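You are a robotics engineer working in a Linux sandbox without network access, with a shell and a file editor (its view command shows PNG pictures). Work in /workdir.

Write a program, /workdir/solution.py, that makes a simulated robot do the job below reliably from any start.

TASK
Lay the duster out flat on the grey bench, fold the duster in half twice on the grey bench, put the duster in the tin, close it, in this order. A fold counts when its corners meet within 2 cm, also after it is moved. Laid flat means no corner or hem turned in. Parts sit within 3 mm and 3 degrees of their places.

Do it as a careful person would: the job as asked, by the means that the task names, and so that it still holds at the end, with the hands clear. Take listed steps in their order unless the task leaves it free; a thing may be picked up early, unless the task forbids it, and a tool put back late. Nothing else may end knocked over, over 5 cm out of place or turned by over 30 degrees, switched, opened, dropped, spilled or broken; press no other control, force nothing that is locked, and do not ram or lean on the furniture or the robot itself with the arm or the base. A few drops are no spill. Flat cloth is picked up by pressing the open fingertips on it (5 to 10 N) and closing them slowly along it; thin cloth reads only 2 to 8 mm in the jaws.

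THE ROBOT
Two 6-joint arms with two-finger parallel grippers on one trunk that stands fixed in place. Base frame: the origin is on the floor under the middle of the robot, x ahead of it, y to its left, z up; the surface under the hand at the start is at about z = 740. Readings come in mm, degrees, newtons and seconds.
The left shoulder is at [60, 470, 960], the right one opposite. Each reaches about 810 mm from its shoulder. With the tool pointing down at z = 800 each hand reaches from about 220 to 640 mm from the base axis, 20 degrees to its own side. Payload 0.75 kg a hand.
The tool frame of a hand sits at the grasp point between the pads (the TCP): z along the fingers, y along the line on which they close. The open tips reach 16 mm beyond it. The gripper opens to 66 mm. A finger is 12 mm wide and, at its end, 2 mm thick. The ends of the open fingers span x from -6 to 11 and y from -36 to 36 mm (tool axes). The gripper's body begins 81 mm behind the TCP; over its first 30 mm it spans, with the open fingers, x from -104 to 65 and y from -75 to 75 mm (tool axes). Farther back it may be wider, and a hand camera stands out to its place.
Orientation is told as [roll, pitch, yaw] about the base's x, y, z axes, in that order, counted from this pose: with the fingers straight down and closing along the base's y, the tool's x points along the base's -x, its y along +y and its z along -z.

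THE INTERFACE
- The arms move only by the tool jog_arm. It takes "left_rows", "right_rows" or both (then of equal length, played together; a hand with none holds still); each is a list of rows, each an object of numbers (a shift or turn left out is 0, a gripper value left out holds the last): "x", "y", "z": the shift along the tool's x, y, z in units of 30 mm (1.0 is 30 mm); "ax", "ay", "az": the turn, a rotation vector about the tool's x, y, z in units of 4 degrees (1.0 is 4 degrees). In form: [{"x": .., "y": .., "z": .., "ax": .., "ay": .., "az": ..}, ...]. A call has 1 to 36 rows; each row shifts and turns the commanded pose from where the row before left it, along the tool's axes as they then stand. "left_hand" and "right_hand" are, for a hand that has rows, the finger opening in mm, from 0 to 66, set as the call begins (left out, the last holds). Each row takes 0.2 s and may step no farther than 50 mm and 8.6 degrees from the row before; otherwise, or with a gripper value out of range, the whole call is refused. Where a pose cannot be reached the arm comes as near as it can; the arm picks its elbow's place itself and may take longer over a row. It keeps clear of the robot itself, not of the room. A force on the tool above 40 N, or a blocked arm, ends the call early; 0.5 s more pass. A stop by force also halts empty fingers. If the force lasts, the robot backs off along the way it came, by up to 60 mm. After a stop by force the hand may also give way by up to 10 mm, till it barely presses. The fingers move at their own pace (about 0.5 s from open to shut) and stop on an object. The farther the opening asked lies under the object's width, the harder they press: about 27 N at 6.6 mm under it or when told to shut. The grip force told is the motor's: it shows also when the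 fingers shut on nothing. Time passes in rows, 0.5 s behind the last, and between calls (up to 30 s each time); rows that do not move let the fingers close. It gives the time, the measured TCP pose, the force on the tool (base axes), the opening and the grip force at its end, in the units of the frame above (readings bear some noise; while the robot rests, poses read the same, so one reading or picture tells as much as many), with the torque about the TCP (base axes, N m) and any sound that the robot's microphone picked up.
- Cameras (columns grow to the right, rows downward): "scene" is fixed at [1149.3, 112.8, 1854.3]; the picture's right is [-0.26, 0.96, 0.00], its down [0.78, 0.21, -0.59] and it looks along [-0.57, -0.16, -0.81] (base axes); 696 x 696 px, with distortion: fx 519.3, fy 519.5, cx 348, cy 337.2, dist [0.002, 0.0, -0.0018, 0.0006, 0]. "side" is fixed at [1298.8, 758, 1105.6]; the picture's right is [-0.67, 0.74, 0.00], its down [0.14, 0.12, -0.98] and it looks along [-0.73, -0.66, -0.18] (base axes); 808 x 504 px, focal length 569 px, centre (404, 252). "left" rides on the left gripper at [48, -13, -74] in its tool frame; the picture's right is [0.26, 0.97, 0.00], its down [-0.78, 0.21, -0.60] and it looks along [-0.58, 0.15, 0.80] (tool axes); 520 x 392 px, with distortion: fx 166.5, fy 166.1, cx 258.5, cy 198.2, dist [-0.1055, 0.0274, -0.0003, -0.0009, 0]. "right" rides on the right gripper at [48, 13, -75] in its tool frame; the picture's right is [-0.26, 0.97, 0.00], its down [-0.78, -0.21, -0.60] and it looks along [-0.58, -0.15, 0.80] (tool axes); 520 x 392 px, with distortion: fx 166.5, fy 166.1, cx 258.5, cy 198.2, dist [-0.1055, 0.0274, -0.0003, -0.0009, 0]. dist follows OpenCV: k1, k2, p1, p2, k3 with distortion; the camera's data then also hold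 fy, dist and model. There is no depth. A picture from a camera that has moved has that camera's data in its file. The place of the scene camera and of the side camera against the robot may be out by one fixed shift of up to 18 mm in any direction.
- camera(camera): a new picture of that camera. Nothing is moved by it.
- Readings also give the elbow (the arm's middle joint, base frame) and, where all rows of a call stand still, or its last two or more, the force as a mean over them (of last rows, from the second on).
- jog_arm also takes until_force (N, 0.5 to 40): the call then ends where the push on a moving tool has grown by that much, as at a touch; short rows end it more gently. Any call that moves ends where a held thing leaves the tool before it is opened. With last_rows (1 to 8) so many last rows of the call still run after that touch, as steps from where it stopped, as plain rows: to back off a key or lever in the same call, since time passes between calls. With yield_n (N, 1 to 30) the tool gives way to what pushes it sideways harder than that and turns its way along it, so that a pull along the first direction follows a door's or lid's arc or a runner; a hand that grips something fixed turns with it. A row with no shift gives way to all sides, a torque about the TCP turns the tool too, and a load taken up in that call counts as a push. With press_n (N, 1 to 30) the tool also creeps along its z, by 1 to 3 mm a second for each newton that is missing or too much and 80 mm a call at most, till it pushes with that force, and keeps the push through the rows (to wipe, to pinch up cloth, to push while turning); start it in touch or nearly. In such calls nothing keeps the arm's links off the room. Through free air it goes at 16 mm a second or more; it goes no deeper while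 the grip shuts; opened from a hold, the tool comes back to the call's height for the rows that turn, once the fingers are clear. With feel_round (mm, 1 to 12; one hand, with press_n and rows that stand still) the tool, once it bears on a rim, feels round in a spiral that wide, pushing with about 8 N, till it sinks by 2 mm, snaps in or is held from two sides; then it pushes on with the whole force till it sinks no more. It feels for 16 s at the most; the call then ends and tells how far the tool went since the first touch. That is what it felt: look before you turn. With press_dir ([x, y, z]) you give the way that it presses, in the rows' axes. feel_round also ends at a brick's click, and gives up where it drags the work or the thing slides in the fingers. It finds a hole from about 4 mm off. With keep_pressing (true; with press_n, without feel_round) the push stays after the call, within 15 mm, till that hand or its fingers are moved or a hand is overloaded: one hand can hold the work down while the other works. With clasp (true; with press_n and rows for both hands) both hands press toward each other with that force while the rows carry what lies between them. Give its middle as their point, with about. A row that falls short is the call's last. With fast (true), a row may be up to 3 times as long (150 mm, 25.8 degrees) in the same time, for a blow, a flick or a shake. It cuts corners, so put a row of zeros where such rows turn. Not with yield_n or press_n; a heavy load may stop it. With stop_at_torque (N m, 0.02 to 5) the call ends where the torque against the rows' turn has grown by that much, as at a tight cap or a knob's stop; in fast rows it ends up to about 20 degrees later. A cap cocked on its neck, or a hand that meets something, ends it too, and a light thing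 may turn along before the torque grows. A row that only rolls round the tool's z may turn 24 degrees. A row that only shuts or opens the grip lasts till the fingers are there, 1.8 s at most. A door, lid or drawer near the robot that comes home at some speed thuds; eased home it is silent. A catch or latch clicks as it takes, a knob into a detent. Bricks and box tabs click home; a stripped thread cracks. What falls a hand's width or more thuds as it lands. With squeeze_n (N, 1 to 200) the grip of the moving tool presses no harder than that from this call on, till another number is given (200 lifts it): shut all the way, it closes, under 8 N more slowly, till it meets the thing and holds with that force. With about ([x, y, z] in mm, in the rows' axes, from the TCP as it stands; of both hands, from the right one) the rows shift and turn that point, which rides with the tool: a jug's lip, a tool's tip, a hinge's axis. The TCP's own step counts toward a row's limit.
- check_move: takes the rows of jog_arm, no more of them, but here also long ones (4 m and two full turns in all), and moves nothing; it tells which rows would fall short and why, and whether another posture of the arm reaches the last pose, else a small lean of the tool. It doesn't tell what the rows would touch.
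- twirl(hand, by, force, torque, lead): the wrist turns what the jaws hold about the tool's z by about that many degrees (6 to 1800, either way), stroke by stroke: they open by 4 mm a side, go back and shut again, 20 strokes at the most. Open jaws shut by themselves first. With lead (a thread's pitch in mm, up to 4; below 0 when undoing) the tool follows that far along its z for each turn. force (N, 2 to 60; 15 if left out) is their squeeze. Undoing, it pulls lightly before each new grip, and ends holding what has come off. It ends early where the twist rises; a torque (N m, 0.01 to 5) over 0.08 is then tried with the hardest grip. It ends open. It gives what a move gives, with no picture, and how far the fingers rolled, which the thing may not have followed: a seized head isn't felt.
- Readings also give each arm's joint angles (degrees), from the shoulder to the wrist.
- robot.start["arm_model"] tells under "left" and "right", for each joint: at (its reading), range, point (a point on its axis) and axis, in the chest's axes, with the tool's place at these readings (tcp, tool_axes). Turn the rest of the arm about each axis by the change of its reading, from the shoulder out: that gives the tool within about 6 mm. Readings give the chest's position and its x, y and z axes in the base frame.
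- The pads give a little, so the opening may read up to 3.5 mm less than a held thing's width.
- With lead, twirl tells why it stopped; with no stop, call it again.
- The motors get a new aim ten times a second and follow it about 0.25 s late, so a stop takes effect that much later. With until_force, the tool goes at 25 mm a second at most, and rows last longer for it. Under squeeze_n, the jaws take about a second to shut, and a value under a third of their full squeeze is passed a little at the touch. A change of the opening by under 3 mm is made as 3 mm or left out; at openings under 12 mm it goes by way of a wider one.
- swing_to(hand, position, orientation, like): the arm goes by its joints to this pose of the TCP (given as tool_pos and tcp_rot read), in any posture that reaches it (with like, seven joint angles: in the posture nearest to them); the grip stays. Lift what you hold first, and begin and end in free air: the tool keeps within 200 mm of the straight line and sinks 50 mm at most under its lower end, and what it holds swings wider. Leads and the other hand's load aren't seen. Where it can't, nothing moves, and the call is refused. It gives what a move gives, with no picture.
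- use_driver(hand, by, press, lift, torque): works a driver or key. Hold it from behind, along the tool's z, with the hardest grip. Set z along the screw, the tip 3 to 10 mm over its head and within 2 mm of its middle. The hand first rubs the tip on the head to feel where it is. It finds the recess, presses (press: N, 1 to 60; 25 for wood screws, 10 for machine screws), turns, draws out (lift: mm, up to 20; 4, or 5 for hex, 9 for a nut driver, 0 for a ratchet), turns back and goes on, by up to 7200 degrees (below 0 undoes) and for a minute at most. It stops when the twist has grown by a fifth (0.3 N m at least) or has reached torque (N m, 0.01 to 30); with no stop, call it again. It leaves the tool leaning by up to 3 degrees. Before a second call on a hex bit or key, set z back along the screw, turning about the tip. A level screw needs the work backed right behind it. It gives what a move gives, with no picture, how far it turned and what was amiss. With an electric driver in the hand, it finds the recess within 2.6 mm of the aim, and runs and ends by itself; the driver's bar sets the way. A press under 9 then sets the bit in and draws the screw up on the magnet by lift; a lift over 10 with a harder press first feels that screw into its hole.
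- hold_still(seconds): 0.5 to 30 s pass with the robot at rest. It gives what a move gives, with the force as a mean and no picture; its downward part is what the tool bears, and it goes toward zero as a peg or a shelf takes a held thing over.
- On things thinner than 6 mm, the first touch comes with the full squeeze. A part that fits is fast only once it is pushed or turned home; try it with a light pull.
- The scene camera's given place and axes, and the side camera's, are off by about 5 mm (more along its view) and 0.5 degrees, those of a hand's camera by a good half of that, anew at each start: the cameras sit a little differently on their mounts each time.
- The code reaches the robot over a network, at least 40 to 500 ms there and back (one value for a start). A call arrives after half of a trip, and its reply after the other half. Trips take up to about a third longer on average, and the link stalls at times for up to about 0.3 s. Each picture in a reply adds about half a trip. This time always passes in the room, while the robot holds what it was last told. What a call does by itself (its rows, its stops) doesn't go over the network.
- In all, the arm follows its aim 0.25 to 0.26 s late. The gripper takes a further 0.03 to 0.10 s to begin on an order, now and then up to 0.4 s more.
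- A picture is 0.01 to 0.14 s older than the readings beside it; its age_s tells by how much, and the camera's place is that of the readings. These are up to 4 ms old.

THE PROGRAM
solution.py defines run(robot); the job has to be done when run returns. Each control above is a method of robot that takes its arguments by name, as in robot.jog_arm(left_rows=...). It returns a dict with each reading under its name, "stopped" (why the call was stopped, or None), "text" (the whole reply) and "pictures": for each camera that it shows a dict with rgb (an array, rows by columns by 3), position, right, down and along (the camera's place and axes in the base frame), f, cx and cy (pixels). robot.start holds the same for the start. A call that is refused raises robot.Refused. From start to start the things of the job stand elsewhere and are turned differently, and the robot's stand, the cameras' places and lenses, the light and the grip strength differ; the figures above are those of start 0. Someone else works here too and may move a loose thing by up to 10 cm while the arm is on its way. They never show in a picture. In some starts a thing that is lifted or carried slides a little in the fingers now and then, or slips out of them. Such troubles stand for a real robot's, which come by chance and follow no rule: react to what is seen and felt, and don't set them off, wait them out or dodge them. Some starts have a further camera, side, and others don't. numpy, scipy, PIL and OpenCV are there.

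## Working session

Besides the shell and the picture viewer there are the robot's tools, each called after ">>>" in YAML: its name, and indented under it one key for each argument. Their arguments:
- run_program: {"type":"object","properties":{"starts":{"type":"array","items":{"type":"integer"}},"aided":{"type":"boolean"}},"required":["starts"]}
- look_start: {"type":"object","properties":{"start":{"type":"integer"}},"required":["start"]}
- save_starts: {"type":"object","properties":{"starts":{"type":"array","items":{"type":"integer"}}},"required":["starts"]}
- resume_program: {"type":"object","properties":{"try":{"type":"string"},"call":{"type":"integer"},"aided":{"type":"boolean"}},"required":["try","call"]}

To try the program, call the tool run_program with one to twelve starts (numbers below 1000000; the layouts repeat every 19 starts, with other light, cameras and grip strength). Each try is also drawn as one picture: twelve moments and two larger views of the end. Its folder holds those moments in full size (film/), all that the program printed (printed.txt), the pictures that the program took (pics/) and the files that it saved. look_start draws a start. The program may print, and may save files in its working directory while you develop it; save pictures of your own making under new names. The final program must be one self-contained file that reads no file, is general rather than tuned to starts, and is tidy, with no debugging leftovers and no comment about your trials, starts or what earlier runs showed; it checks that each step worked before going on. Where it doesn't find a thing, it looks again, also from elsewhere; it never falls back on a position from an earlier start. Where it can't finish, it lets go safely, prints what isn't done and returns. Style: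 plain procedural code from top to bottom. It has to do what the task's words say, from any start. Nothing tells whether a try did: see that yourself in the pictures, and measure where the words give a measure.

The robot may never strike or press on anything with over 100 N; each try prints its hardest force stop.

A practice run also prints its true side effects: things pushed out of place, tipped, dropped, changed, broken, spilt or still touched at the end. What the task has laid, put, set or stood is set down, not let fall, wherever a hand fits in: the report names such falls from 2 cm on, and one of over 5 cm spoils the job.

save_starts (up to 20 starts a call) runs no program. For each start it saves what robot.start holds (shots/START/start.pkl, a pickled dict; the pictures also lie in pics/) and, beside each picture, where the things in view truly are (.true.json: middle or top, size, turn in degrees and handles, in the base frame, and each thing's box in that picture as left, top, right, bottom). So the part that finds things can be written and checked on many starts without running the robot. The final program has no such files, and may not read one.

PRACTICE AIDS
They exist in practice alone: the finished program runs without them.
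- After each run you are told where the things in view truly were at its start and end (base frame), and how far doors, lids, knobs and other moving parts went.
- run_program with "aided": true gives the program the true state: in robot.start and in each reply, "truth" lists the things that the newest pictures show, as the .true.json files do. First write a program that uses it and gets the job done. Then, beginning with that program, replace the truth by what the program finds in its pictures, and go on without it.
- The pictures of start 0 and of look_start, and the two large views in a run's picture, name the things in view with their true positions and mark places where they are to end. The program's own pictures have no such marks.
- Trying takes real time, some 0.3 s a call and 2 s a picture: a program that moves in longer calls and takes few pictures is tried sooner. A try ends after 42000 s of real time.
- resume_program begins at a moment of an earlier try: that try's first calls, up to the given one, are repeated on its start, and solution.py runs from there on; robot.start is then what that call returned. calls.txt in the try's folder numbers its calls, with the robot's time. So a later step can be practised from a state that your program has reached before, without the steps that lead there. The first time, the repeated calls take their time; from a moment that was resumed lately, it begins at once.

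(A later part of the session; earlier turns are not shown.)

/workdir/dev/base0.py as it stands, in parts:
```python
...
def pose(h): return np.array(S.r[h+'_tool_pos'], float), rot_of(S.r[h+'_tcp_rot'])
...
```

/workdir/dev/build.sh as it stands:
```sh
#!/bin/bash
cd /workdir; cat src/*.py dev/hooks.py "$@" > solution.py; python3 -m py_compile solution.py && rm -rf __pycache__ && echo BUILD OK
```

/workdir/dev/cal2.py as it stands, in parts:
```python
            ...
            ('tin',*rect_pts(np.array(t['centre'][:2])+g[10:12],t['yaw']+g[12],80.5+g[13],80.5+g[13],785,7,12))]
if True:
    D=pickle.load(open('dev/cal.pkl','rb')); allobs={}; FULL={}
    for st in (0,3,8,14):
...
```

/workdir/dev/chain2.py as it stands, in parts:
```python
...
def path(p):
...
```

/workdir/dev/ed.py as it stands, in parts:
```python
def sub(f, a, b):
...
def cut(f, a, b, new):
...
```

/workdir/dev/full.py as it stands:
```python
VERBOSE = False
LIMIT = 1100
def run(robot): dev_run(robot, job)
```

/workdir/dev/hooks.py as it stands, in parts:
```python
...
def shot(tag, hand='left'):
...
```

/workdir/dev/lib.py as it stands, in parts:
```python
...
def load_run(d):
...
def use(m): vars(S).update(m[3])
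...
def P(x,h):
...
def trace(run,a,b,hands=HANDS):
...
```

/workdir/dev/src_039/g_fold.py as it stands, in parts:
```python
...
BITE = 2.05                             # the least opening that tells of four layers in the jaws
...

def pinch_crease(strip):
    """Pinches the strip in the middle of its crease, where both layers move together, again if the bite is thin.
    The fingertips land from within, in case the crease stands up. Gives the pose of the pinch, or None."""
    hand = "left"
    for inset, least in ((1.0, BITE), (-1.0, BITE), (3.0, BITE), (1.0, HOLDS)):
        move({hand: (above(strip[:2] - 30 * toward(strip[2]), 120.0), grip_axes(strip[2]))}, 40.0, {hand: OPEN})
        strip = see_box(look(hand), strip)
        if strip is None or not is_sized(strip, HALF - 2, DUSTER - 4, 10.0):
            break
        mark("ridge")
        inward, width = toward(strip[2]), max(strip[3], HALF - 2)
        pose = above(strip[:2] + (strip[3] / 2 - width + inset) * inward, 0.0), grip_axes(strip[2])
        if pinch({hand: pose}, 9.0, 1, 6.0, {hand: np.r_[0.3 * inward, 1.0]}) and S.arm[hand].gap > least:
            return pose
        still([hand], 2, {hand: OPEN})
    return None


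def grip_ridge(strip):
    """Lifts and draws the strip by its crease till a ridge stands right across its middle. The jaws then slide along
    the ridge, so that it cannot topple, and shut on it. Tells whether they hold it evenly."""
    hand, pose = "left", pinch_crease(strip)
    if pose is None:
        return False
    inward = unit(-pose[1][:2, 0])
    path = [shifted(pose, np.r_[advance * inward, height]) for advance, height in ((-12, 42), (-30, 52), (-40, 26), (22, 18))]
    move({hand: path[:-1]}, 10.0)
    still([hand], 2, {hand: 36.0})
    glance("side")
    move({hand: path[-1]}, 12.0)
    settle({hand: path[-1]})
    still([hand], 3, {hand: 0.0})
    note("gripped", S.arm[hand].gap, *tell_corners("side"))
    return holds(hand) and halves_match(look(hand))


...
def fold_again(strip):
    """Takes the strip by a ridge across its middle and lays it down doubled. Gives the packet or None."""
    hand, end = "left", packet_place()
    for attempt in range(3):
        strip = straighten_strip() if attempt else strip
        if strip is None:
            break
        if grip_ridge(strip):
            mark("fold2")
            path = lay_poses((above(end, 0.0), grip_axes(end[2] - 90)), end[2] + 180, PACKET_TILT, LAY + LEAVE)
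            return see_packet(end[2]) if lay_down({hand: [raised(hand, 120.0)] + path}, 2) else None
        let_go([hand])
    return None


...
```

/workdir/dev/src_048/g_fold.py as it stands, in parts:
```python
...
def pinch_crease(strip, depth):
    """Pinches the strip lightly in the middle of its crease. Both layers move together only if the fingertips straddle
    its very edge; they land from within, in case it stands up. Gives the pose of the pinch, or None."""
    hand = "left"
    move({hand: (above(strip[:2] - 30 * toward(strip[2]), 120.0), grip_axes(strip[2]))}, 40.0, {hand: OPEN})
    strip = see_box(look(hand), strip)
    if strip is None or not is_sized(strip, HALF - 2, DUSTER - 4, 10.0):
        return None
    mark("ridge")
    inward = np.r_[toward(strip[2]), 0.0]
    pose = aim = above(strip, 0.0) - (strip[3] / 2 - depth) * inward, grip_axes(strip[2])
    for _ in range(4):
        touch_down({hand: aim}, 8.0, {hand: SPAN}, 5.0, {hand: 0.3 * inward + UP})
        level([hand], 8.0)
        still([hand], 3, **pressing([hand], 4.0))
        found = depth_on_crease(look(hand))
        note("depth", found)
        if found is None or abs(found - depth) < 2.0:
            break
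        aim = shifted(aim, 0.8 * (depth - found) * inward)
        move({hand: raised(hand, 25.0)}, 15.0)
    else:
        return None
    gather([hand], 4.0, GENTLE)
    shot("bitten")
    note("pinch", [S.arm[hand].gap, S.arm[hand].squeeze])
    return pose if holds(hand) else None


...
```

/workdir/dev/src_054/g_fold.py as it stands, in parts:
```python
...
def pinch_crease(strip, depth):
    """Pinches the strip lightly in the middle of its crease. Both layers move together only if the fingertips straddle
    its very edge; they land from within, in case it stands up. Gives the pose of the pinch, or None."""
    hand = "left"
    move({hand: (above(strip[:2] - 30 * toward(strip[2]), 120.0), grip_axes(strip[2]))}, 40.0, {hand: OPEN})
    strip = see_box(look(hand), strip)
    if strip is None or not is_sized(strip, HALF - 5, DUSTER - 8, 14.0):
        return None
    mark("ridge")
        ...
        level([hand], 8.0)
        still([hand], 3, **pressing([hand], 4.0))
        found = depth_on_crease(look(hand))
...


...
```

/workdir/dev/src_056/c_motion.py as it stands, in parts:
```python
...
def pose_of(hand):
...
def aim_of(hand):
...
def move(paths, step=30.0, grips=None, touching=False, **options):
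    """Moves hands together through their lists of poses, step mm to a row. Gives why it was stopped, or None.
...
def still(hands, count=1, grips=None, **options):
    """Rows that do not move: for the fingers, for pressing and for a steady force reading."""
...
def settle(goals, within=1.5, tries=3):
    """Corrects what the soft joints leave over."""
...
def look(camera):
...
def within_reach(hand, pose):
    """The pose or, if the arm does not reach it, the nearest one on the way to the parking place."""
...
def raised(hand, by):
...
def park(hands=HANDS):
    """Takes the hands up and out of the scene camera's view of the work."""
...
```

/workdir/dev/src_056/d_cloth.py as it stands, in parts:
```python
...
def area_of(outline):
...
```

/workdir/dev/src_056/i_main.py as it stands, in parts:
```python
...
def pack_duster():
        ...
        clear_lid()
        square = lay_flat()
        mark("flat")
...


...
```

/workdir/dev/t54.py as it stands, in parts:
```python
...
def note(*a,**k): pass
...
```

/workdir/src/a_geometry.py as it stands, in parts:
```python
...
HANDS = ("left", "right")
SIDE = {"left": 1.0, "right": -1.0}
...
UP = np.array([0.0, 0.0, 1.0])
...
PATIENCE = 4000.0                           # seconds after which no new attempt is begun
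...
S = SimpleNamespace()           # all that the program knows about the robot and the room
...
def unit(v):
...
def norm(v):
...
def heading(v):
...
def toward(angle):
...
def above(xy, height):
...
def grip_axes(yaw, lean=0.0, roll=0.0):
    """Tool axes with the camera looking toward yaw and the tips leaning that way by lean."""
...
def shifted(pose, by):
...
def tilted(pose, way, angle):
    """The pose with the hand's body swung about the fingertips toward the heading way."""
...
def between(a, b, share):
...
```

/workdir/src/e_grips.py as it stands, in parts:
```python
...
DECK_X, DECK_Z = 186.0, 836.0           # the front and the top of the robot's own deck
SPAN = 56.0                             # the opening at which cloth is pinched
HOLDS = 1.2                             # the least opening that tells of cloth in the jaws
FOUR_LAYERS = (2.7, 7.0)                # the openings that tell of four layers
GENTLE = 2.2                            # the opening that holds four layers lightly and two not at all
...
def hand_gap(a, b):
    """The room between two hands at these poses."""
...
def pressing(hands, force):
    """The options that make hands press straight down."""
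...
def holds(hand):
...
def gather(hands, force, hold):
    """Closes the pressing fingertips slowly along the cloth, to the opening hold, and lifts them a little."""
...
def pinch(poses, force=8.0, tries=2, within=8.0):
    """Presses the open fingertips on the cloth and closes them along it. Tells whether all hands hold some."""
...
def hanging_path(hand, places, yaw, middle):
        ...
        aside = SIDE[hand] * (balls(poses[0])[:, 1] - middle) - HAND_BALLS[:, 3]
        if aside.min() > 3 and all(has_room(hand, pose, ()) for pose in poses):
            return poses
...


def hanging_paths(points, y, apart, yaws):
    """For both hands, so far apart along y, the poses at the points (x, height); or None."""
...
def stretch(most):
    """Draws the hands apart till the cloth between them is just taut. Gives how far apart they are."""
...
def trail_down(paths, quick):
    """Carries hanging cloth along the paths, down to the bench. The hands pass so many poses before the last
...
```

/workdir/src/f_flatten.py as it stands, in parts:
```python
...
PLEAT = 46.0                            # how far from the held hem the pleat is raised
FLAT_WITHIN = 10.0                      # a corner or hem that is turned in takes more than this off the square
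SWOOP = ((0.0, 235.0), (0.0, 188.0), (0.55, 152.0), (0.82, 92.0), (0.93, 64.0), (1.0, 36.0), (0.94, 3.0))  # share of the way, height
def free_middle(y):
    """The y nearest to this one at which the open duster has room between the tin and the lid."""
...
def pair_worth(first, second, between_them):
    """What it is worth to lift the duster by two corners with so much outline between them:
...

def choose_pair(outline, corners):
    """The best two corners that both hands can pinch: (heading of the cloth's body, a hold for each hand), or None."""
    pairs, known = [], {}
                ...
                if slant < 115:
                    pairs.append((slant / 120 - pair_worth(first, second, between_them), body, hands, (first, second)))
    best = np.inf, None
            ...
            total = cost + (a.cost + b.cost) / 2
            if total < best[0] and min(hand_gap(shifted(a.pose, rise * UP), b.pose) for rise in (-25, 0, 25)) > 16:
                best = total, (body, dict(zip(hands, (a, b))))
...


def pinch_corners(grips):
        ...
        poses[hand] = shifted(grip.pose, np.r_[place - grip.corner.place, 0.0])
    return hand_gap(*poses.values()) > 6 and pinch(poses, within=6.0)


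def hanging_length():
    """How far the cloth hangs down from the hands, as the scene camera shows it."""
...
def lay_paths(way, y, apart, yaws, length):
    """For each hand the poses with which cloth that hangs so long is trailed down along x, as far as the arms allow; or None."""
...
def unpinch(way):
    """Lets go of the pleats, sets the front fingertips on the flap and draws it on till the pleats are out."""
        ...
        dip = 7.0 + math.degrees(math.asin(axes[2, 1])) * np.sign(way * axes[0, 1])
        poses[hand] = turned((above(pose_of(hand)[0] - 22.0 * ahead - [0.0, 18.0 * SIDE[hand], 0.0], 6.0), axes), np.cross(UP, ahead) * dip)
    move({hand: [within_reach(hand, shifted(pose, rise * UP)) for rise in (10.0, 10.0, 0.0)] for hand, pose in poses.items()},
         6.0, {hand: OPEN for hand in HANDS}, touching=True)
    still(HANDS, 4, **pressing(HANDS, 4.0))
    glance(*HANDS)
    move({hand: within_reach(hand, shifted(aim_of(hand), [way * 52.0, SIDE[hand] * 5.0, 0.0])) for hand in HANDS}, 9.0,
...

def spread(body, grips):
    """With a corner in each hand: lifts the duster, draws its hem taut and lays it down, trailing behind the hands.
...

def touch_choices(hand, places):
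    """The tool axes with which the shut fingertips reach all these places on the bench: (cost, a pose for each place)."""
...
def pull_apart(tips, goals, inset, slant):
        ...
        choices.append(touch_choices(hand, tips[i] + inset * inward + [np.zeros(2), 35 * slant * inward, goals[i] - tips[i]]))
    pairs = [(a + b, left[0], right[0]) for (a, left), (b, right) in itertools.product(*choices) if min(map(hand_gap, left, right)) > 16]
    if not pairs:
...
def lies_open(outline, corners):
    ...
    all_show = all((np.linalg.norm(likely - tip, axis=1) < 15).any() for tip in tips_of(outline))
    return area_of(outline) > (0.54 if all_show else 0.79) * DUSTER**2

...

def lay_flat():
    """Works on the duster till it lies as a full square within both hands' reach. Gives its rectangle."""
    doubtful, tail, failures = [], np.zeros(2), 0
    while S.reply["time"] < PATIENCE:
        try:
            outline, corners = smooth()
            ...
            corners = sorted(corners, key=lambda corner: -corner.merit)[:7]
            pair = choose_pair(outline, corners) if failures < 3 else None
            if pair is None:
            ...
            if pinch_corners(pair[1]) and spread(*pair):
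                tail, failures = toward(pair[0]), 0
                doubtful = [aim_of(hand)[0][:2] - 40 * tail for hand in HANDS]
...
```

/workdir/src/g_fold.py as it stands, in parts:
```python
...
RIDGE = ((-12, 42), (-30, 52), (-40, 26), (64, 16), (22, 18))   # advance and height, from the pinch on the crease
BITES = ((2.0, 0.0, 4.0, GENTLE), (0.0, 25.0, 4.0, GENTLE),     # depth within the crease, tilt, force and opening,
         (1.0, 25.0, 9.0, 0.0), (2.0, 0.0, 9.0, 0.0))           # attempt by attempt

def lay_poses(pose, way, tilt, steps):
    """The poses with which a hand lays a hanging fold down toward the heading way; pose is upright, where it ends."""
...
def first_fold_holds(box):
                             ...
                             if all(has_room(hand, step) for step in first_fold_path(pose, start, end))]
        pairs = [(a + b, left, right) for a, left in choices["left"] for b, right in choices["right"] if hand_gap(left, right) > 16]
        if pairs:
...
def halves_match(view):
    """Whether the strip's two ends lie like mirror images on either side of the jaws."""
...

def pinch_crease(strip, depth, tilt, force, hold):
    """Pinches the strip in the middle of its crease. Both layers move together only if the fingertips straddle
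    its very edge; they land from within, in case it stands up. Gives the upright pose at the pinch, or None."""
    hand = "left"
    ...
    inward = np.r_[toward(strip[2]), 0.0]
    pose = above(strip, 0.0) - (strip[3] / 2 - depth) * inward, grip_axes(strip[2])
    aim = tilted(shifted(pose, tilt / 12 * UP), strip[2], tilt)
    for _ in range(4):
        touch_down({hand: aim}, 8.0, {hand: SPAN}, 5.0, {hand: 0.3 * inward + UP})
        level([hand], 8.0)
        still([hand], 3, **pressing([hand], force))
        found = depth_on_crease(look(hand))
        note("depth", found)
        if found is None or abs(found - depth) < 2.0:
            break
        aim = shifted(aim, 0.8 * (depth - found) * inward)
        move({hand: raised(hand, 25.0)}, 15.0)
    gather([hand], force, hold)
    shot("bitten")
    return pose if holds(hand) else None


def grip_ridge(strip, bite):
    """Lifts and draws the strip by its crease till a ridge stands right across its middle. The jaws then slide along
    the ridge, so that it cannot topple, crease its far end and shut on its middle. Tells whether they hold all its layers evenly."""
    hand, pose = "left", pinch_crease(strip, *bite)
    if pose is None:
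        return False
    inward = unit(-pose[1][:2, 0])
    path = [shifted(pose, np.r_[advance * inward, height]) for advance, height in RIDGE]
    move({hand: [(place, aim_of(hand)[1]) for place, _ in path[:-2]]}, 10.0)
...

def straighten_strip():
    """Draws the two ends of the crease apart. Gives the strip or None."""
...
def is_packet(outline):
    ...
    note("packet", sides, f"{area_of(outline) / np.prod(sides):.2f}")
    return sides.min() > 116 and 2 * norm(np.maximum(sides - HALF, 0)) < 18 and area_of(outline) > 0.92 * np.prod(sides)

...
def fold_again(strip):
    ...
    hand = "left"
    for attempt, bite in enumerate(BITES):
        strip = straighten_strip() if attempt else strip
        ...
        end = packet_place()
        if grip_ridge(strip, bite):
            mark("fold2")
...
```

```bash
cd /workdir; python3 - <<'E'
exec(open('dev/lib.py').read())
trace('057_start215',386,398)
log=load_run('057_start215'); use([e for e in log if e[0]=='mark'][0])
for e in log:
    if e[0]=='call' and 387<=e[1]<=397 and e[2]=='jog_arm':
        print(e[1],len(e[3]['left_rows']),f"gap {hand_gap(P(e,'left'),P(e,'right')):.0f}",e[4]['left_wrist_force'],e[4]['right_wrist_force'],e[4]['left_moment'],e[4]['right_moment'], np.sum([[r.get(k,0) for k in ('x','y','z','ax','ay','az')] for r in e[3]['left_rows']],0)*[30,30,30,4,4,4])
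E
```

```text
386 cam side [[203, 135, 748], [256, -93, 763], [261, -99, 884], [231, 135, 892]]
387 cam scene [[209, 136, 747], [255, -95, 763], [261, -99, 884], [231, 135, 892]]
388 617s l [463.4 115.9  33.1] yaw-90 z[-0.6  0.1] F1 g2.0 r [ 461.6 -112.    33.2] yaw90 z[-0.8  0.3] F1 g1.8  
389 618s l [450.2 113.8   5.1] yaw-91 z[ 0.4 -0.3] F1 g2.0 r [ 451.6 -115.9    4.7] yaw90 z[ 0.2 -0.2] F3 g1.8  
390 620s l [448.9 115.2   3.2] yaw-90 z[ 0.2 -0.1] F1 g30.0 r [ 449.9 -118.1    1.1] yaw90 z[ 0.2 -0.6] F1 g29.8  
391 cam left [[301, 137, 741], [342, -88, 741], [498, -81, 741], [468, 139, 741]]
392 cam right [[301, 137, 741], [342, -88, 741], [498, -81, 741], [468, 139, 741]]
393 624s l [436.2 114.1   4.4] yaw-89 z[-7.3  0.8] F5 g65.8 r [ 437.2 -117.8    1.8] yaw89 z[-7.4 -1.1] F4 g65.5  
394 625s l [436.6 113.7   4.1] yaw-89 z[-7.3  0.7] F5 g65.8 r [ 437.5 -117.7    1.7] yaw89 z[-7.4 -1. ] F7 g65.0  
395 cam left [[301, 137, 741], [342, -88, 741], [498, -81, 741], [471, 138, 740]]
396 cam right [[301, 137, 741], [342, -88, 741], [498, -81, 741], [471, 138, 740]]
397 629s l [484.4 112.2   3.7] yaw-90 z[-6.9  0. ] F7 g65.8 r [ 480.7 -114.7    1.8] yaw89 z[-7.9 -1.1] F4 g64.5  
398 630s l [480.7 112.2  50.4] yaw-90 z[-7.7  0.4] F-2 g66.0 r [ 482.2 -113.5   52.9] yaw90 z[-7.7 -0.9] F-2 g65.8  
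388 4 gap 4 [-4.2, 2.8, 1.4] [-4.6, -3.2, 0.6] [0.0, 0.0, 0.01] [-0.01, 0.02, -0.08] [-22.  239.9 114.6   1.5  -2.2  -0.2]
389 4 gap 6 [1.3, -1.4, 0.9] [0.7, 1.2, 3.2] [0.02, -0.02, -0.06] [0.05, 0.03, 0.03] [ -0.4 -15.7  35.4  -0.2   0.7   0.2]
390 2 gap 8 [-0.3, -0.8, 0.6] [0.9, 0.9, 1.1] [0.02, 0.08, -0.09] [-0.03, 0.04, 0.0] [0 0 0 0 0 0]
393 9 gap 4 [-4.4, 11.3, 4.7] [-5.2, -12.2, 3.8] [-0.88, -0.1, 0.17] [0.93, 0.01, -0.06] [-19.3 -19.6  -4.1   7.2  -0.5   0.9]
394 4 gap 4 [-6.2, 12.2, 4.8] [-7.5, -14.8, 6.6] [-0.97, -0.15, 0.14] [1.01, -0.2, -0.09] [0 0 0 0 0 0]
397 6 gap 1 [-7.9, 10.1, 6.9] [-9.6, -10.1, 3.7] [-0.91, -0.35, -0.05] [0.41, -0.05, -0.24] [  8.6  53.6 -11.3   0.1   0.   -0.3]
```

```bash
cd /workdir; cat > dev/t78.py <<'E'
exec(open('/workdir/dev/lib.py').read())
import os,re
for r in sys.argv[1:]:
  for d in sorted(glob.glob(f'/workdir/runs/{r}*')):
    if not os.path.exists(d+'/log.pkl'): continue
    log=pickle.load(open(d+'/log.pkl','rb')); ms=[e for e in log if e[0]=='mark']
    use(ms[0]); ctx=''; last=-9
    for e in log:
        if e[0]=='say': ctx=e[2].split('] ')[1][:28]
        if e[0]!='call' or e[2]!='jog_arm': continue
        ml,mr=[np.array(e[4][h+'_moment']) for h in HANDS]; fl,fr=[np.array(e[4][h+'_wrist_force']) for h in HANDS]
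        if min(norm(ml),norm(mr))>0.42:
            try: g=hand_gap(P(e,'left'),P(e,'right'))
            except Exception: continue
            if g<25 and e[1]>last+8: print(d[-12:],e[1],f"n{len(e[3].get('left_rows',[]))} gap {g:.0f}",fl,fr,f'{norm(ml):.2f} {norm(mr):.2f}',ctx); last=e[1]
E
python3 dev/t78.py 048 051 054 055 056 057
```

```text
/048_start32 377 n9 gap 4 [-4.   9.5  3.8] [-3.5 -9.4  3.3] 0.52 0.83 length 172.0
/048_start37 433 n9 gap 5 [-5.3 11.7  3.1] [-4.1 -9.6  2.4] 0.65 0.75 length 94.0
/048_start41 71 n9 gap -3 [-4.5  9.5  2.5] [ -6.8 -11.8   3.9] 1.20 0.86 length 180.0
/051_start44 389 n9 gap 4 [-3.4  6.7  2.4] [-3.7 -7.5  2.2] 0.43 0.55 length 160.0
/051_start46 283 n9 gap 5 [-2.9  8.9  3.2] [ -3.9 -11.6   4.1] 0.90 1.33 length 136.0
/051_start46 653 n9 gap 5 [-2.8  6.7  1.7] [-2.  -6.8  1.6] 0.61 0.58 length 182.0
/051_start49 70 n9 gap -3 [-4.2  8.1  4.4] [-6.  -9.6  7.3] 1.06 0.47 length 176.0
/051_start49 139 n11 gap 9 [0.5 3.7 1.3] [ 0.1 -4.1  1.3] 0.57 0.49 length 174.0
/051_start49 148 n4 gap 4 [-4.8 13.8  8. ] [ -6.8 -14.7   5.2] 0.89 1.08 length 174.0
/051_start50 671 n9 gap 2 [-3.2  9.6  6.3] [-3.4 -8.6  8.9] 1.34 0.51 length 178.0
/051_start51 444 n6 gap 24 [-3.1  5.7 11.6] [-3.4 -3.5 10.6] 0.44 0.45 pair 180.0 r c2/11 l c0/6
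/051_start52 121 n9 gap -2 [-5.6 10.2  6. ] [-11.4 -16.5  15. ] 1.36 0.70 length 112.0
/051_start52 199 n10 gap -3 [-0.6  7.7  3.3] [ -4.  -10.4   2.2] 0.91 1.03 length 160.0
/051_start52 363 n9 gap 3 [-2.8  7.8  1.5] [-4.2 -7.5  1.7] 0.58 0.55 length 178.0
/051_start52 568 n9 gap 4 [-4.6  7.6  4.4] [-3.7 -6.8  4.6] 0.49 0.52 length 172.0
/051_start53 499 n6 gap 25 [-4.1  4.6 12.8] [-4.8 -3.4 11.7] 0.48 0.44 SEE [238 242
054_start130 287 n9 gap 5 [-6.9 13.6  8.4] [ -6.2 -13.9   7.7] 1.02 1.20 length 162.0
055_start187 163 n9 gap 2 [-5.2 12.5  4.1] [ -5.5 -11.9   7.5] 1.21 0.68 length 146.0
055_start187 249 n6 gap 20 [-2.3  3.2 13.4] [-0.8 -2.2 11. ] 0.43 0.43 pair 180.0 r c2/63 l c0/4
055_start187 279 n9 gap -0 [-4.2 11.7  6.8] [ -7.6 -14.9  10.9] 1.71 0.63 length 140.0
055_start192 219 n6 gap 23 [-0.7  0.7 11.8] [-3.6 -5.9 10.9] 0.42 0.51 pair 0.0 l c1/5 r c2/6
056_start142 193 n9 gap -1 [-3.4  9.8  4.3] [-3.  -6.9  2.5] 0.48 0.57 length 162.0
056_start142 236 n9 gap 1 [-4.8 12.   8.4] [ -4.9 -11.8   5.1] 0.57 1.38 length 82.0
056_start148 276 n9 gap 6 [-1.8  7.7  1.7] [ -4.7 -10.    3.9] 0.74 0.93 length 170.0
056_start221 337 n4 gap 2 [-5.8  9.2  6. ] [-1.4 -4.7  3.3] 1.35 0.42 length 130.0
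057_start212 65 n9 gap 1 [-4.1  6.9  2.6] [-4.  -8.8  1.8] 0.66 0.61 length 122.0
057_start214 509 n9 gap 4 [-4.  12.5  3.4] [ -2.6 -10.6   0.8] 1.06 0.94 length 104.0
057_start215 393 n9 gap 4 [-4.4 11.3  4.7] [ -5.2 -12.2   3.8] 0.90 0.93 length 154.0
057_start217 102 n9 gap 6 [-4.1 11.5  3. ] [-3.4 -9.6  3. ] 1.05 0.87 length 170.0
057_start217 304 n4 gap 5 [-5.6  8.1  4.6] [ -6.4 -10.6   6.3] 0.75 0.80 length 156.0
057_start217 455 n9 gap 6 [-1.1  7.2  4. ] [-0.7 -5.6  0.8] 0.73 0.43 length 154.0
057_start219 354 n6 gap 20 [-5.   4.5 11.5] [-1.7 -1.4 13. ] 0.48 0.44 pair 180.0 r c3/22 l c0/7
```

```bash
cd /workdir; cp -r src dev/src_057; python3 - <<'E'
exec(open('/workdir/dev/ed.py').read())
F='f_flatten.py'
sub(F,'FLAT_WITHIN = 10.0 ','FLAT_WITHIN = 13.0 ')
sub('e_grips.py','SPAN = 56.0 ','APART = 14.0                            # the least room between the two hands\nSPAN = 56.0 ')
sub('e_grips.py','if aside.min() > 3 and all','if aside.min() > APART / 2 and all')
sub(F,'for rise in (-25, 0, 25)) > 16:','for rise in (-25, 0, 25)) > APART + 4:')
sub(F,'return hand_gap(*poses.values()) > 6 and pinch(poses, within=6.0)','return hand_gap(*poses.values()) > APART - 4 and pinch(poses, within=6.0)')
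sub(F,'if min(map(hand_gap, left, right)) > 16]','if min(map(hand_gap, left, right)) > APART]')
sub('g_fold.py','if hand_gap(left, right) > 16]','if hand_gap(left, right) > APART]')
sub(F,'''np.cross(UP, ahead) * dip)
''','''np.cross(UP, ahead) * dip)
    for _ in range(8):
        if hand_gap(*poses.values()) < APART:
            poses = {hand: tilted(pose, 90.0 * SIDE[hand], 2.0) for hand, pose in poses.items()}
''')
cut(F,'def spread(body, grips):','def touch_choices','''def swing_round(ends):
    """Lifts the hands and takes them round each other to these poses, no farther apart than they are.
    Tells whether they have room for it."""
    starts = {hand: raised(hand, 90.0) for hand in HANDS}
    halves = {hand: between(starts[hand], ends[hand], 0.5) for hand in HANDS}
    wide, narrow = ((poses["left"][0] - poses["right"][0]) * [1, 1, 0] for poses in (starts, halves))
    outward = unit(narrow) * (norm(wide) - norm(narrow)) / 2
    paths = {hand: [starts[hand], within_reach(hand, shifted(halves[hand], SIDE[hand] * outward)), ends[hand]] for hand in HANDS}
    gaps = [hand_gap(*(between(*path[k:k + 2], share) for path in paths.values())) for k in (0, 1) for share in (0.3, 0.6, 1.0)]
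    note("round", min(gaps), quiet=min(gaps) > APART / 2)
    return min(gaps) > 0 and not move(paths, 24.0)


def spread(body, grips):
    """With a corner in each hand: lifts the duster, draws its hem taut and lays it down, trailing behind the hands.
    They set off so quickly that the lower hem lands pointing back. Tells whether it could."""
    way, y, yaws = -toward(body)[0], free_middle(0.0), {hand: grips[hand].yaw for hand in HANDS}
    apart = norm((pose_of("left")[0] - pose_of("right")[0])[:2])
    hang = hanging_paths([(370.0 - 70.0 * way, 245.0)], y, apart, yaws)
    if hang is None or not swing_round({hand: hang[hand][0] for hand in HANDS}):
        note("no hang", yaws, apart)
        return False
    apart, length = stretch(330.0), hanging_length()
    note("length", length)
    paths = lay_paths(way, y, apart, yaws, length)
    if paths is None:
        note("no path", yaws, apart)
        return False
    trail_down(paths, 4)
    unpinch(way)
    return True


''')
sub(F,'(0.54 if all_show else 0.79)','(0.54 if all_show else 0.68)')
G='g_fold.py'
sub(G,'area_of(outline) > 0.92 * np.prod(sides)','area_of(outline) > 0.905 * np.prod(sides)')
cut(G,'BITES = (','def lay_poses','''BITES = ((2.0, 0.0, 4.0), (0.0, 25.0, 4.0), (2.0, 0.0, 9.0))    # depth within the crease, tilt and force, attempt by attempt


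''')
sub(G,'def pinch_crease(strip, depth, tilt, force, hold):','def pinch_crease(strip, depth, tilt, force):')
sub(G,'''    gather([hand], force, hold)
    shot("bitten")
    return pose if holds(hand) else None
''','''    gather([hand], force, GENTLE)
    shot("bitten")
    return pose


def nip(hand, station, hold):
    """Opens the jaws, slides them along the standing ridge to this pose and closes them to the opening hold."""
    still([hand], 2, {hand: 36.0})
    move({hand: station}, 12.0)
    settle({hand: station})
    still([hand], 3, {hand: hold})
    shot("nipped")
''')
cut(G,'    inward = unit(-pose[1][:2, 0])\n    path = [shifted(pose','def straighten_strip','''    inward, deeper = unit(-pose[1][:2, 0]), np.zeros(3)
    if not holds(hand):
        deeper = np.r_[11.0 * inward, 5.0]
        nip(hand, shifted(pose, deeper), 0.0)
    if not holds(hand):
        return False
    path = [shifted(pose, np.r_[advance * inward, height]) for advance, height in RIDGE]
    move({hand: [(place + deeper * [1, 1, 0], aim_of(hand)[1]) for place, _ in path[:-2]]}, 10.0)
    shot("drawn")
    for station, hold in zip(path[-2:], (0.0, GENTLE)):
        if not holds(hand):
            return False
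        nip(hand, station, hold)
    return FOUR_LAYERS[0] < S.arm[hand].gap < FOUR_LAYERS[1] and halves_match(look(hand))


''')
E
cat dev/ed.py; python3 dev/f3.py 055 056 | cut -c1-260 | grep -E "==|b:"
```

```text
def sub(f, a, b):
    f='/workdir/src/'+f; s=open(f).read(); assert s.count(a)==1,(f,a,s.count(a)); open(f,'w').write(s.replace(a,b))
def cut(f, a, b, new):
    f='/workdir/src/'+f; s=open(f).read(); i=s.index(a); j=s.index(b,i) if b else len(s); open(f,'w').write(s[:i]+new+s[j:])
== 55_start135
   180 see [121 243] s4 [1 2 245 245 247 247] d4.0 b:2.1/30(3,229-235) d:2.1/30(4,170-176) n:3.1/30(2,153-156) n:3.8/10(3,159-161) uneven [0.7 0.7] [165.1 158.4]
== 55_start145
== 55_start149
   145 see [121 247] s4 [5 7 240 245 247 252] d5.3 d3.0 b:2.0/0(18,229-251)
   191 see [121 247] s5 [2 12 236 236 248 248] d1.5 b:1.8/1(13,228-244)
   225 see [120 246] s5 [2 12 235 236 247 248] d5.0 d2.0 b:2.2/1(11,223-239)
   265 see [119 244] s5 [3 9 236 237 245 246] d1.7 b:2.0/33(8,232-241) d:2.0/33(8,159-168) n:3.3/33(6,153-161) n:3.3/5(5,158-164) uneven [2.9 -4.3] [157.5 156.3]
== 55_start154
   225 see [121 245] s5 [4 4 244 245 246 247] d2.0 b:2.3/20(5,230-233) d:2.3/20(6,169-171) n:4.3/21(3,158-160) n:4.7/10(3,162-162) uneven [6. -6.5] [167.1 157.2]
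== 55_start164
== 55_start168
   118 see [128 245] s11 [9 14 238 244 247 253] d11.9 d4.0 d4.1 d1.5 b:3.0/4(9,228-238) d:3.0/4(10,188-199) n:3.2/33(4,179-183) n:3.6/12(2,165-167) uneven [7.4 -8.8] [159.9 158. ]
== 55_start173
   151 see [121 243] s4 [4 4 243 244 246 247] d1.8 b:3.1/4(4,233-237) d:3.1/4(4,194-199) n:4.0/32(4,161-163) n:4.0/12(4,163-165) uneven [-1.2 -5.4] [161.6 163.3]
== 55_start183
   263 see [134 246] s7 [4 10 242 246 246 250] d12.4 d3.3 b:4.3/0(9,228-234)
   309 see [120 245] s3 [2 9 243 244 248 249] d1.1 b:2.6/11(9,234-240) d:2.6/11(8,188-193) n:3.1/24(7,160-163) n:4.8/10(7,163-167) uneven [5.9 1.7] [164.3 160.7]
== 55_start187
== 55_start192
   292 see [120 245] s9 [1 4 244 244 247 247] d5.0 d0.9 b:2.6/2(4,231-237) d:2.6/2(4,195-200) n:3.8/28(3,158-160) n:4.2/8(5,163-166) uneven [7.5 7. ] [169.3 166.1]
== 55_start202
   280 see [120 244] s6 [3 10 241 243 246 248] d4.0 d3.0 b:1.8/1(9,237-244)
   323 see [120 245] s4 [1 9 243 243 248 248] d2.4 d-1.5 b:2.6/10(9,235-242) d:2.6/10(10,205-212) n:3.9/27(9,197-204) n:4.4/8(9,197-203) uneven [-0.6 -11.6] [167.4 198.7]
== 55_start206
   129 see [121 247] s8 [4 8 239 243 246 250] d5.0 d1.1 b:2.7/12(8,229-237) d:2.5/12(7,172-179) n:4.3/27(3,155-159) n:4.8/9(2,160-163) uneven [6.8 -10. ] [169.1 152.7]
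== 56_start137
== 56_start138
   303 see [119 244] s7 [3 5 243 245 248 250] d2.7 b:3.0/2(6,232-239) d:4.1/0(6,231-238)
== 56_start142
== 56_start146
   150 see [120 243] s3 [4 9 238 241 244 247] d3.6 b:3.9/9(10,226-238) d:3.9/9(9,179-189) n:3.7/33(7,154-162) n:4.4/13(8,157-164) uneven [3.5 4.9] [166.6 166.3]
== 56_start147
   258 see [128 245] s9 [9 11 243 245 247 250] d14.1 d3.9 b:2.7/15(6,229-234) d:2.7/15(6,161-166) n:0.0/17(7,162-171)
== 56_start148
== 56_start150
   125 see [119 245] s4 [1 5 242 242 247 247] d2.9 b:3.3/4(4,234-238) d:3.3/4(4,185-189) n:4.0/24(2,156-158) n:4.3/9(2,159-161) uneven [0.8 0.2] [165.3 155.6]
== 56_start151
   179 see [119 243] s13 [3 3 243 243 246 246] d4.9 d1.0 b:3.1/3(4,233-239) d:3.1/2(4,190-195) n:3.9/30(5,154-160) n:4.2/9(4,159-160) uneven [-1. -3.7] [159.3 162.9]
== 56_start152
   226 see [123 243] s12 [1 7 243 243 247 247] d4.2 d5.2 d2.1 b:2.2/0(9,231-244)
   273 see [120 239] s9 [2 9 238 240 246 248] d-8.0 d-1.0 b:2.2/0(8,231-243)
   323 see [122 245] s17 [5 8 237 241 244 248] d1.1 b:2.2/2(14,221-238) d:2.2/1(17,175-196)
== 56_start211
   224 see [125 245] s14 [6 7 245 245 247 247] d9.1 d4.0 d4.0 b:2.5/12(2,233-233) d:2.5/13(1,188-188) n:4.3/20(4,160-162) n:4.7/10(4,161-165) uneven [8.5 -8.7] [164.3 154.7]
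== 56_start221
   130 see [123 246] s8 [4 10 239 242 247 250] d2.4 b:2.7/10(7,228-235) d:2.7/10(6,176-183) n:3.8/22(5,171-177) n:2.1/2(7,161-169)
   197 see [121 236] s17 [2 2 214 216 216 218] d6.2 d3.7 b:2.7/11(3,212-213) d:2.7/12(3,156-159) n:2.3/22(4,171-173) n:2.1/22(3,162-165) uneven [12.3 -8.1] [124.9 222. ]
== 56_start225
   195 see [124 244] s8 [7 8 239 243 245 249] d2.2 b:2.1/0(9,239-251)
   231 see [121 247] s4 [4 8 240 244 247 251] d-0.4 b:2.9/3(7,230-240) d:2.9/3(7,198-207) n:3.1/33(8,197-207) n:3.6/9(7,200-207) uneven [-0.1 7.1] [185.9 213.4]
   283 see [123 233] s15 [3 6 212 215 217 220] d3.4 b:2.1/2(10,204-215)
```

```bash
cd /workdir; python3 - <<'E'
exec(open('/workdir/dev/ed.py').read())
G='g_fold.py'; F='f_flatten.py'
cut(G,'BITES = (','def lay_poses','''BITE = 2.0                              # how far within the crease the fingertips are set down


''')
sub(G,'def pinch_crease(strip, depth, tilt, force):','def pinch_crease(strip):')
sub(G,'''they land from within, in case it stands up. Gives the upright pose at the pinch, or None."""''','''they land from within, in case it stands up. Gives the pose at the pinch, or None."""''')
sub(G,'''    pose = above(strip, 0.0) - (strip[3] / 2 - depth) * inward, grip_axes(strip[2])
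    aim = tilted(shifted(pose, tilt / 12 * UP), strip[2], tilt)
''','''    aim = pose = above(strip, 0.0) - (strip[3] / 2 - BITE) * inward, grip_axes(strip[2])
''')
sub(G,'still([hand], 3, **pressing([hand], force))','still([hand], 3, **pressing([hand], 4.0))')
sub(G,'abs(found - depth) < 2.0','abs(found - BITE) < 2.0')
sub(G,'0.8 * (depth - found) * inward','0.8 * (BITE - found) * inward')
sub(G,'gather([hand], force, GENTLE)','gather([hand], 4.0, GENTLE)')
sub(G,'def grip_ridge(strip, bite):','def grip_ridge(strip):')
sub(G,'pinch_crease(strip, *bite)','pinch_crease(strip)')
sub(G,'for attempt, bite in enumerate(BITES):','for attempt in range(4):')
sub(G,'if grip_ridge(strip, bite):','if grip_ridge(strip):')
sub(F,'''def choose_pair(outline, corners):
    """The best two corners that both hands can pinch: (heading of the cloth's body, a hold for each hand), or None."""''','''def choose_pair(outline, corners, tried):
    """The best two corners that both hands can pinch: (heading of the cloth's body, a hold for each hand), or None.
    A heading that was tried the last three times is shunned."""''')
sub(F,'''                    pairs.append((slant / 120 - pair_worth(first, second, between_them), body, hands, (first, second)))''',
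'''                    cost = slant / 120 + 3.0 * (tried[-3:] == [body] * 3) - pair_worth(first, second, between_them)
                    pairs.append((cost, body, hands, (first, second)))''')
sub(F,'''def lay_flat():
    """Works on the duster till it lies as a full square within both hands' reach. Gives its rectangle."""
    doubtful, tail, failures = [], np.zeros(2), 0
''','''def lay_flat(tail):
    """Works on the duster till it lies as a full square within both hands' reach. Gives its rectangle.
    Tail points to the side on which its free corners are likely to lie."""
    doubtful, tried, failures = [], [], 0
''')
sub(F,'choose_pair(outline, corners) if','choose_pair(outline, corners, tried) if')
sub(F,'tail, failures = toward(pair[0]), 0','tail, tried, failures = toward(pair[0]), tried + [pair[0]], 0')
sub('i_main.py','''    while S.reply["time"] < PATIENCE:
        park()''','''    tail = np.zeros(2)
    while S.reply["time"] < PATIENCE:
        park()''')
sub('i_main.py','square = lay_flat()','square, tail = lay_flat(tail), toward(0.0)')
E
cat > dev/t79.py <<'E'
# swing_round on logged lays
exec(open('/workdir/dev/lib.py').read())
import os
out=[]
for r in sys.argv[1:]:
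  for d in sorted(glob.glob(f'/workdir/runs/{r}*')):
    if not os.path.exists(d+'/log.pkl'): continue
    log=pickle.load(open(d+'/log.pkl','rb')); use([e for e in log if e[0]=='mark'][0]); calls=[]
    for e in log:
        if e[0]=='call' and e[2]=='jog_arm': calls.append(e)
        if e[0]=='say' and ' taut ' in e[2]:
            k=max(i for i,c in enumerate(calls) if len(c[3].get('left_rows',[]))>8)
            starts={h:shifted(P(calls[k-1],h),90*UP) for h in HANDS}; ends={h:P(calls[k],h) for h in HANDS}
            halves = {hand: between(starts[hand], ends[hand], 0.5) for hand in HANDS}
            wide, narrow = ((poses["left"][0] - poses["right"][0]) * [1, 1, 0] for poses in (starts, halves))
            outward = unit(narrow) * (norm(wide) - norm(narrow)) / 2
            G=[]
            for o in (0*outward,outward):
                paths = {hand: [starts[hand], within_reach(hand, shifted(halves[hand], SIDE[hand] * o)), ends[hand]] for hand in HANDS}
                G.append(min(hand_gap(*(between(*path[k:k + 2], share) for path in paths.values())) for k in (0, 1) for share in (0.3, 0.6, 1.0)))
            out.append((G[1],G[0],d[-8:],e[1],norm(wide),heading(wide),norm(outward)))
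for o in sorted(out)[:22]: print(*[f'{x:.0f}' if isinstance(x,float) else x for x in o])
print(len(out), sum(o[1]<6 for o in out), sum(o[0]<6 for o in out))
E
python3 dev/t79.py 051 055 056 057
```

```text
-29 -29 start227 233 167 -158 21
-3 -14 start227 276 168 23 13
2 -7 start227 66 168 163 14
3 -2 start216 755 180 157 13
5 6 start216 491 191 95 2
5 4 start210 766 155 64 1
6 3 start221 326 131 33 6
7 4 start219 152 137 145 6
9 -5 start137 119 162 172 18
9 -10 start214 499 193 153 13
9 9 _start46 322 145 99 0
10 8 start164 255 156 121 1
10 7 start164 197 203 57 2
11 -3 start210 308 199 27 15
11 -0 start142 102 163 168 18
12 10 start219 197 139 56 2
12 13 _start44 65 114 94 2
12 13 _start52 353 203 85 1
13 12 _start51 60 142 71 0
13 8 start227 366 121 163 11
14 17 start220 63 141 95 2
14 15 start187 349 171 108 1
235 21 6
```

```bash
cd /workdir; cat dev/smoke.py; sed -i 's/LIMIT = 1100/LIMIT = 800/' dev/full.py; dev/build.sh dev/full.py; python3 dev/names.py solution.py x | tail
```

```text
# runs the whole program against a robot that follows its rows exactly and shows the pictures of an earlier try
exec(open('/workdir/dev/lib.py').read()); exec(open('/workdir/dev/hooks.py').read().replace('job = run','job=run'))
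run_,n,what=sys.argv[1],int(sys.argv[2]),sys.argv[3]
log=load_run(run_); m=[e for e in log if e[0]=='mark' and e[1]<=n][-1]; use(m)
calls=[e for e in log if e[0]=='call' and e[1]>n]
class Fake:
    n=0; truth=m[4]; Refused=KeyError; start={}
    def __init__(s):
        s.pics={}; s.gap={h:66. for h in HANDS}; s.pose={h:forward(S.arm[h],S.arm[h].q)[:2] for h in HANDS}
        for e in calls:
            if e[2]=='camera': s.pics.setdefault(e[3]['camera'],[]).append(e)
    def camera(s,camera):
        L=s.pics[camera]; e=L.pop(0) if len(L)>1 else L[0]; return {'pictures':{camera:pic(e)[1]}}
    def jog_arm(s,**k):
        s.n+=1; r={'stopped':None,'time':float(s.n)}
        for h in HANDS:
            p,a=s.pose[h]
            assert len(k.get(h+'_rows',[0]))in range(1,37)
            for row in k.get(h+'_rows',[]):
                d=np.array([row.get(c,0) for c in 'xyz'])*30; t=np.array([row.get(c,0) for c in('ax','ay','az')])*4
                f=3 if k.get('fast') else 1; assert norm(d)<=50*f and norm(t)<=8.6*f
                p,a=p+a@d,a@turn(t)
            s.pose[h]=p,a; s.gap[h]=max(k.get(h+'_hand',s.gap[h]),float(sys.argv[4]) if len(sys.argv)>4 else 2.4)
            r.update({h+'_tool_pos':p,h+'_tcp_rot':Rotation.from_matrix(a@DOWN_POSE.T).as_euler('xyz',degrees=True),h+'_finger_gap':s.gap[h],h+'_grip_force':9.0,h+'_wrist_force':[0,0,0],h+'_moment':[0.2,0.1,0],h+'_joint angles':[0]*7})
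        if s.n>int(sys.argv[5]) if len(sys.argv)>5 else s.n>80: raise SystemExit('enough calls')
        return r
S.robot=Fake(); S.reply={'time':0.0}; t=time.time(); print(eval(what),S.robot.n,'calls',round(time.time()-t,1),'s')
BUILD OK
unused ['layout', 'rect_of', 'restore']
```

```bash
cd /workdir; python3 dev/smoke.py 057_start220 38 "lay_flat(np.zeros(2))" 2.4 130 2>&1 | tail -12; python3 dev/smoke.py 057_start227 674 "fold_again(box_round(footprint(view_of([e for e in log if e[0]=='call' and e[1]==674][0]),*bench_limits(-30.))[0])[0])" 3.5 130 2>&1 | tail -12; python3 dev/smoke.py 057_start227 674 "fold_again(box_round(footprint(view_of([e for e in log if e[0]=='call' and e[1]==674][0]),*bench_limits(-30.))[0])[0])" 0.5 130 2>&1 | tail -12
```

```text
[62 62s] SEE [209 294] stray 50 area 0.99 | open 0.38 [103 107 148 149 186 249] top 49
[62 62s] smooth 382.6 319.2
[62 62s] drag left [373.6 108.9 740. ]
[79 79s] SEE [158 275] stray 45 area 0.70 | open 0.38 [103 107 148 149 186 249] top 49
[79 79s] pair 180.0 r c2/79 l c3/84
[80 80s] corner gone right
[83 83s] SEE [231 238] stray 11 area 0.95 | open 0.38 [103 107 148 149 186 249] top 49
[83 83s] smooth 320.4 343.4
[92 92s] SEE [235 243] stray 8 area 0.98 | open 0.38 [103 107 148 149 186 249] top 49
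[92 92s] smooth 333.3 337.5
[101 101s] SEE [239 240] stray 5 area 0.99 | open 0.38 [103 107 148 149 186 249] top 49
[375.5  24.7   1.7 238.6 240.5] 101 calls 13.8 s
[13 13s] depth 5.2
[32 32s] depth 3.0
[38 38s] shot bitten [335.4  40.9  30.5] gap 3.5 grip 9.0 F 0.0 [  2   2 243 243 244 244] top 9.0
[39 39s] shot drawn [287.8  43.9  14.4] gap 3.5 grip 9.0 F 0.0 [  2   2 243 243 244 244] top 9.0
[45 45s] shot nipped [396.9  38.6  21.6] gap 3.5 grip 9.0 F 0.0 [  2   2 243 243 244 244] top 9.0
[48 48s] shot nipped [356.6  39.6  18.4] gap 3.5 grip 9.0 F 0.0 [  2   2 243 243 244 244] top 9.0
[48 48s] uneven [-0.6 -0.4] [162.  162.5]
[55 55s] SEE [123 115] stray 8 area 0.24 | open 0.52 [  2   2 243 243 244 244] top 9
[56 56s] packet [125.4 125.7] 0.95
[290.8 170.9  95.7 122.8 122.2] 56 calls 2.4 s
[13 13s] depth 5.2
[32 32s] depth 3.0
[38 38s] shot bitten [335.4  40.9  30.5] gap 2.2 grip 9.0 F 0.0 [  2   2 243 243 244 244] top 9.0
[39 39s] shot drawn [287.8  43.9  14.4] gap 2.2 grip 9.0 F 0.0 [  2   2 243 243 244 244] top 9.0
[45 45s] shot nipped [396.9  38.6  21.6] gap 0.5 grip 9.0 F 0.0 [  2   2 243 243 244 244] top 9.0
[48 48s] SEE [89 60] stray 25 area 0.08 | open 0.52 [  2   2 243 243 244 244] top 9
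None 48 calls 2.2 s
```

```bash
cd /workdir; dev/build.sh dev/full.py; python3 - <<'E'
s=open('/workdir/solution.py').read(); a='    if not holds(hand):\n        deeper'; assert s.count(a)==1
open('/workdir/solution.py','w').write(s.replace(a,'    if True:\n        deeper'))
E
python3 -m py_compile solution.py; rm -rf __pycache__
```

```text
BUILD OK
```

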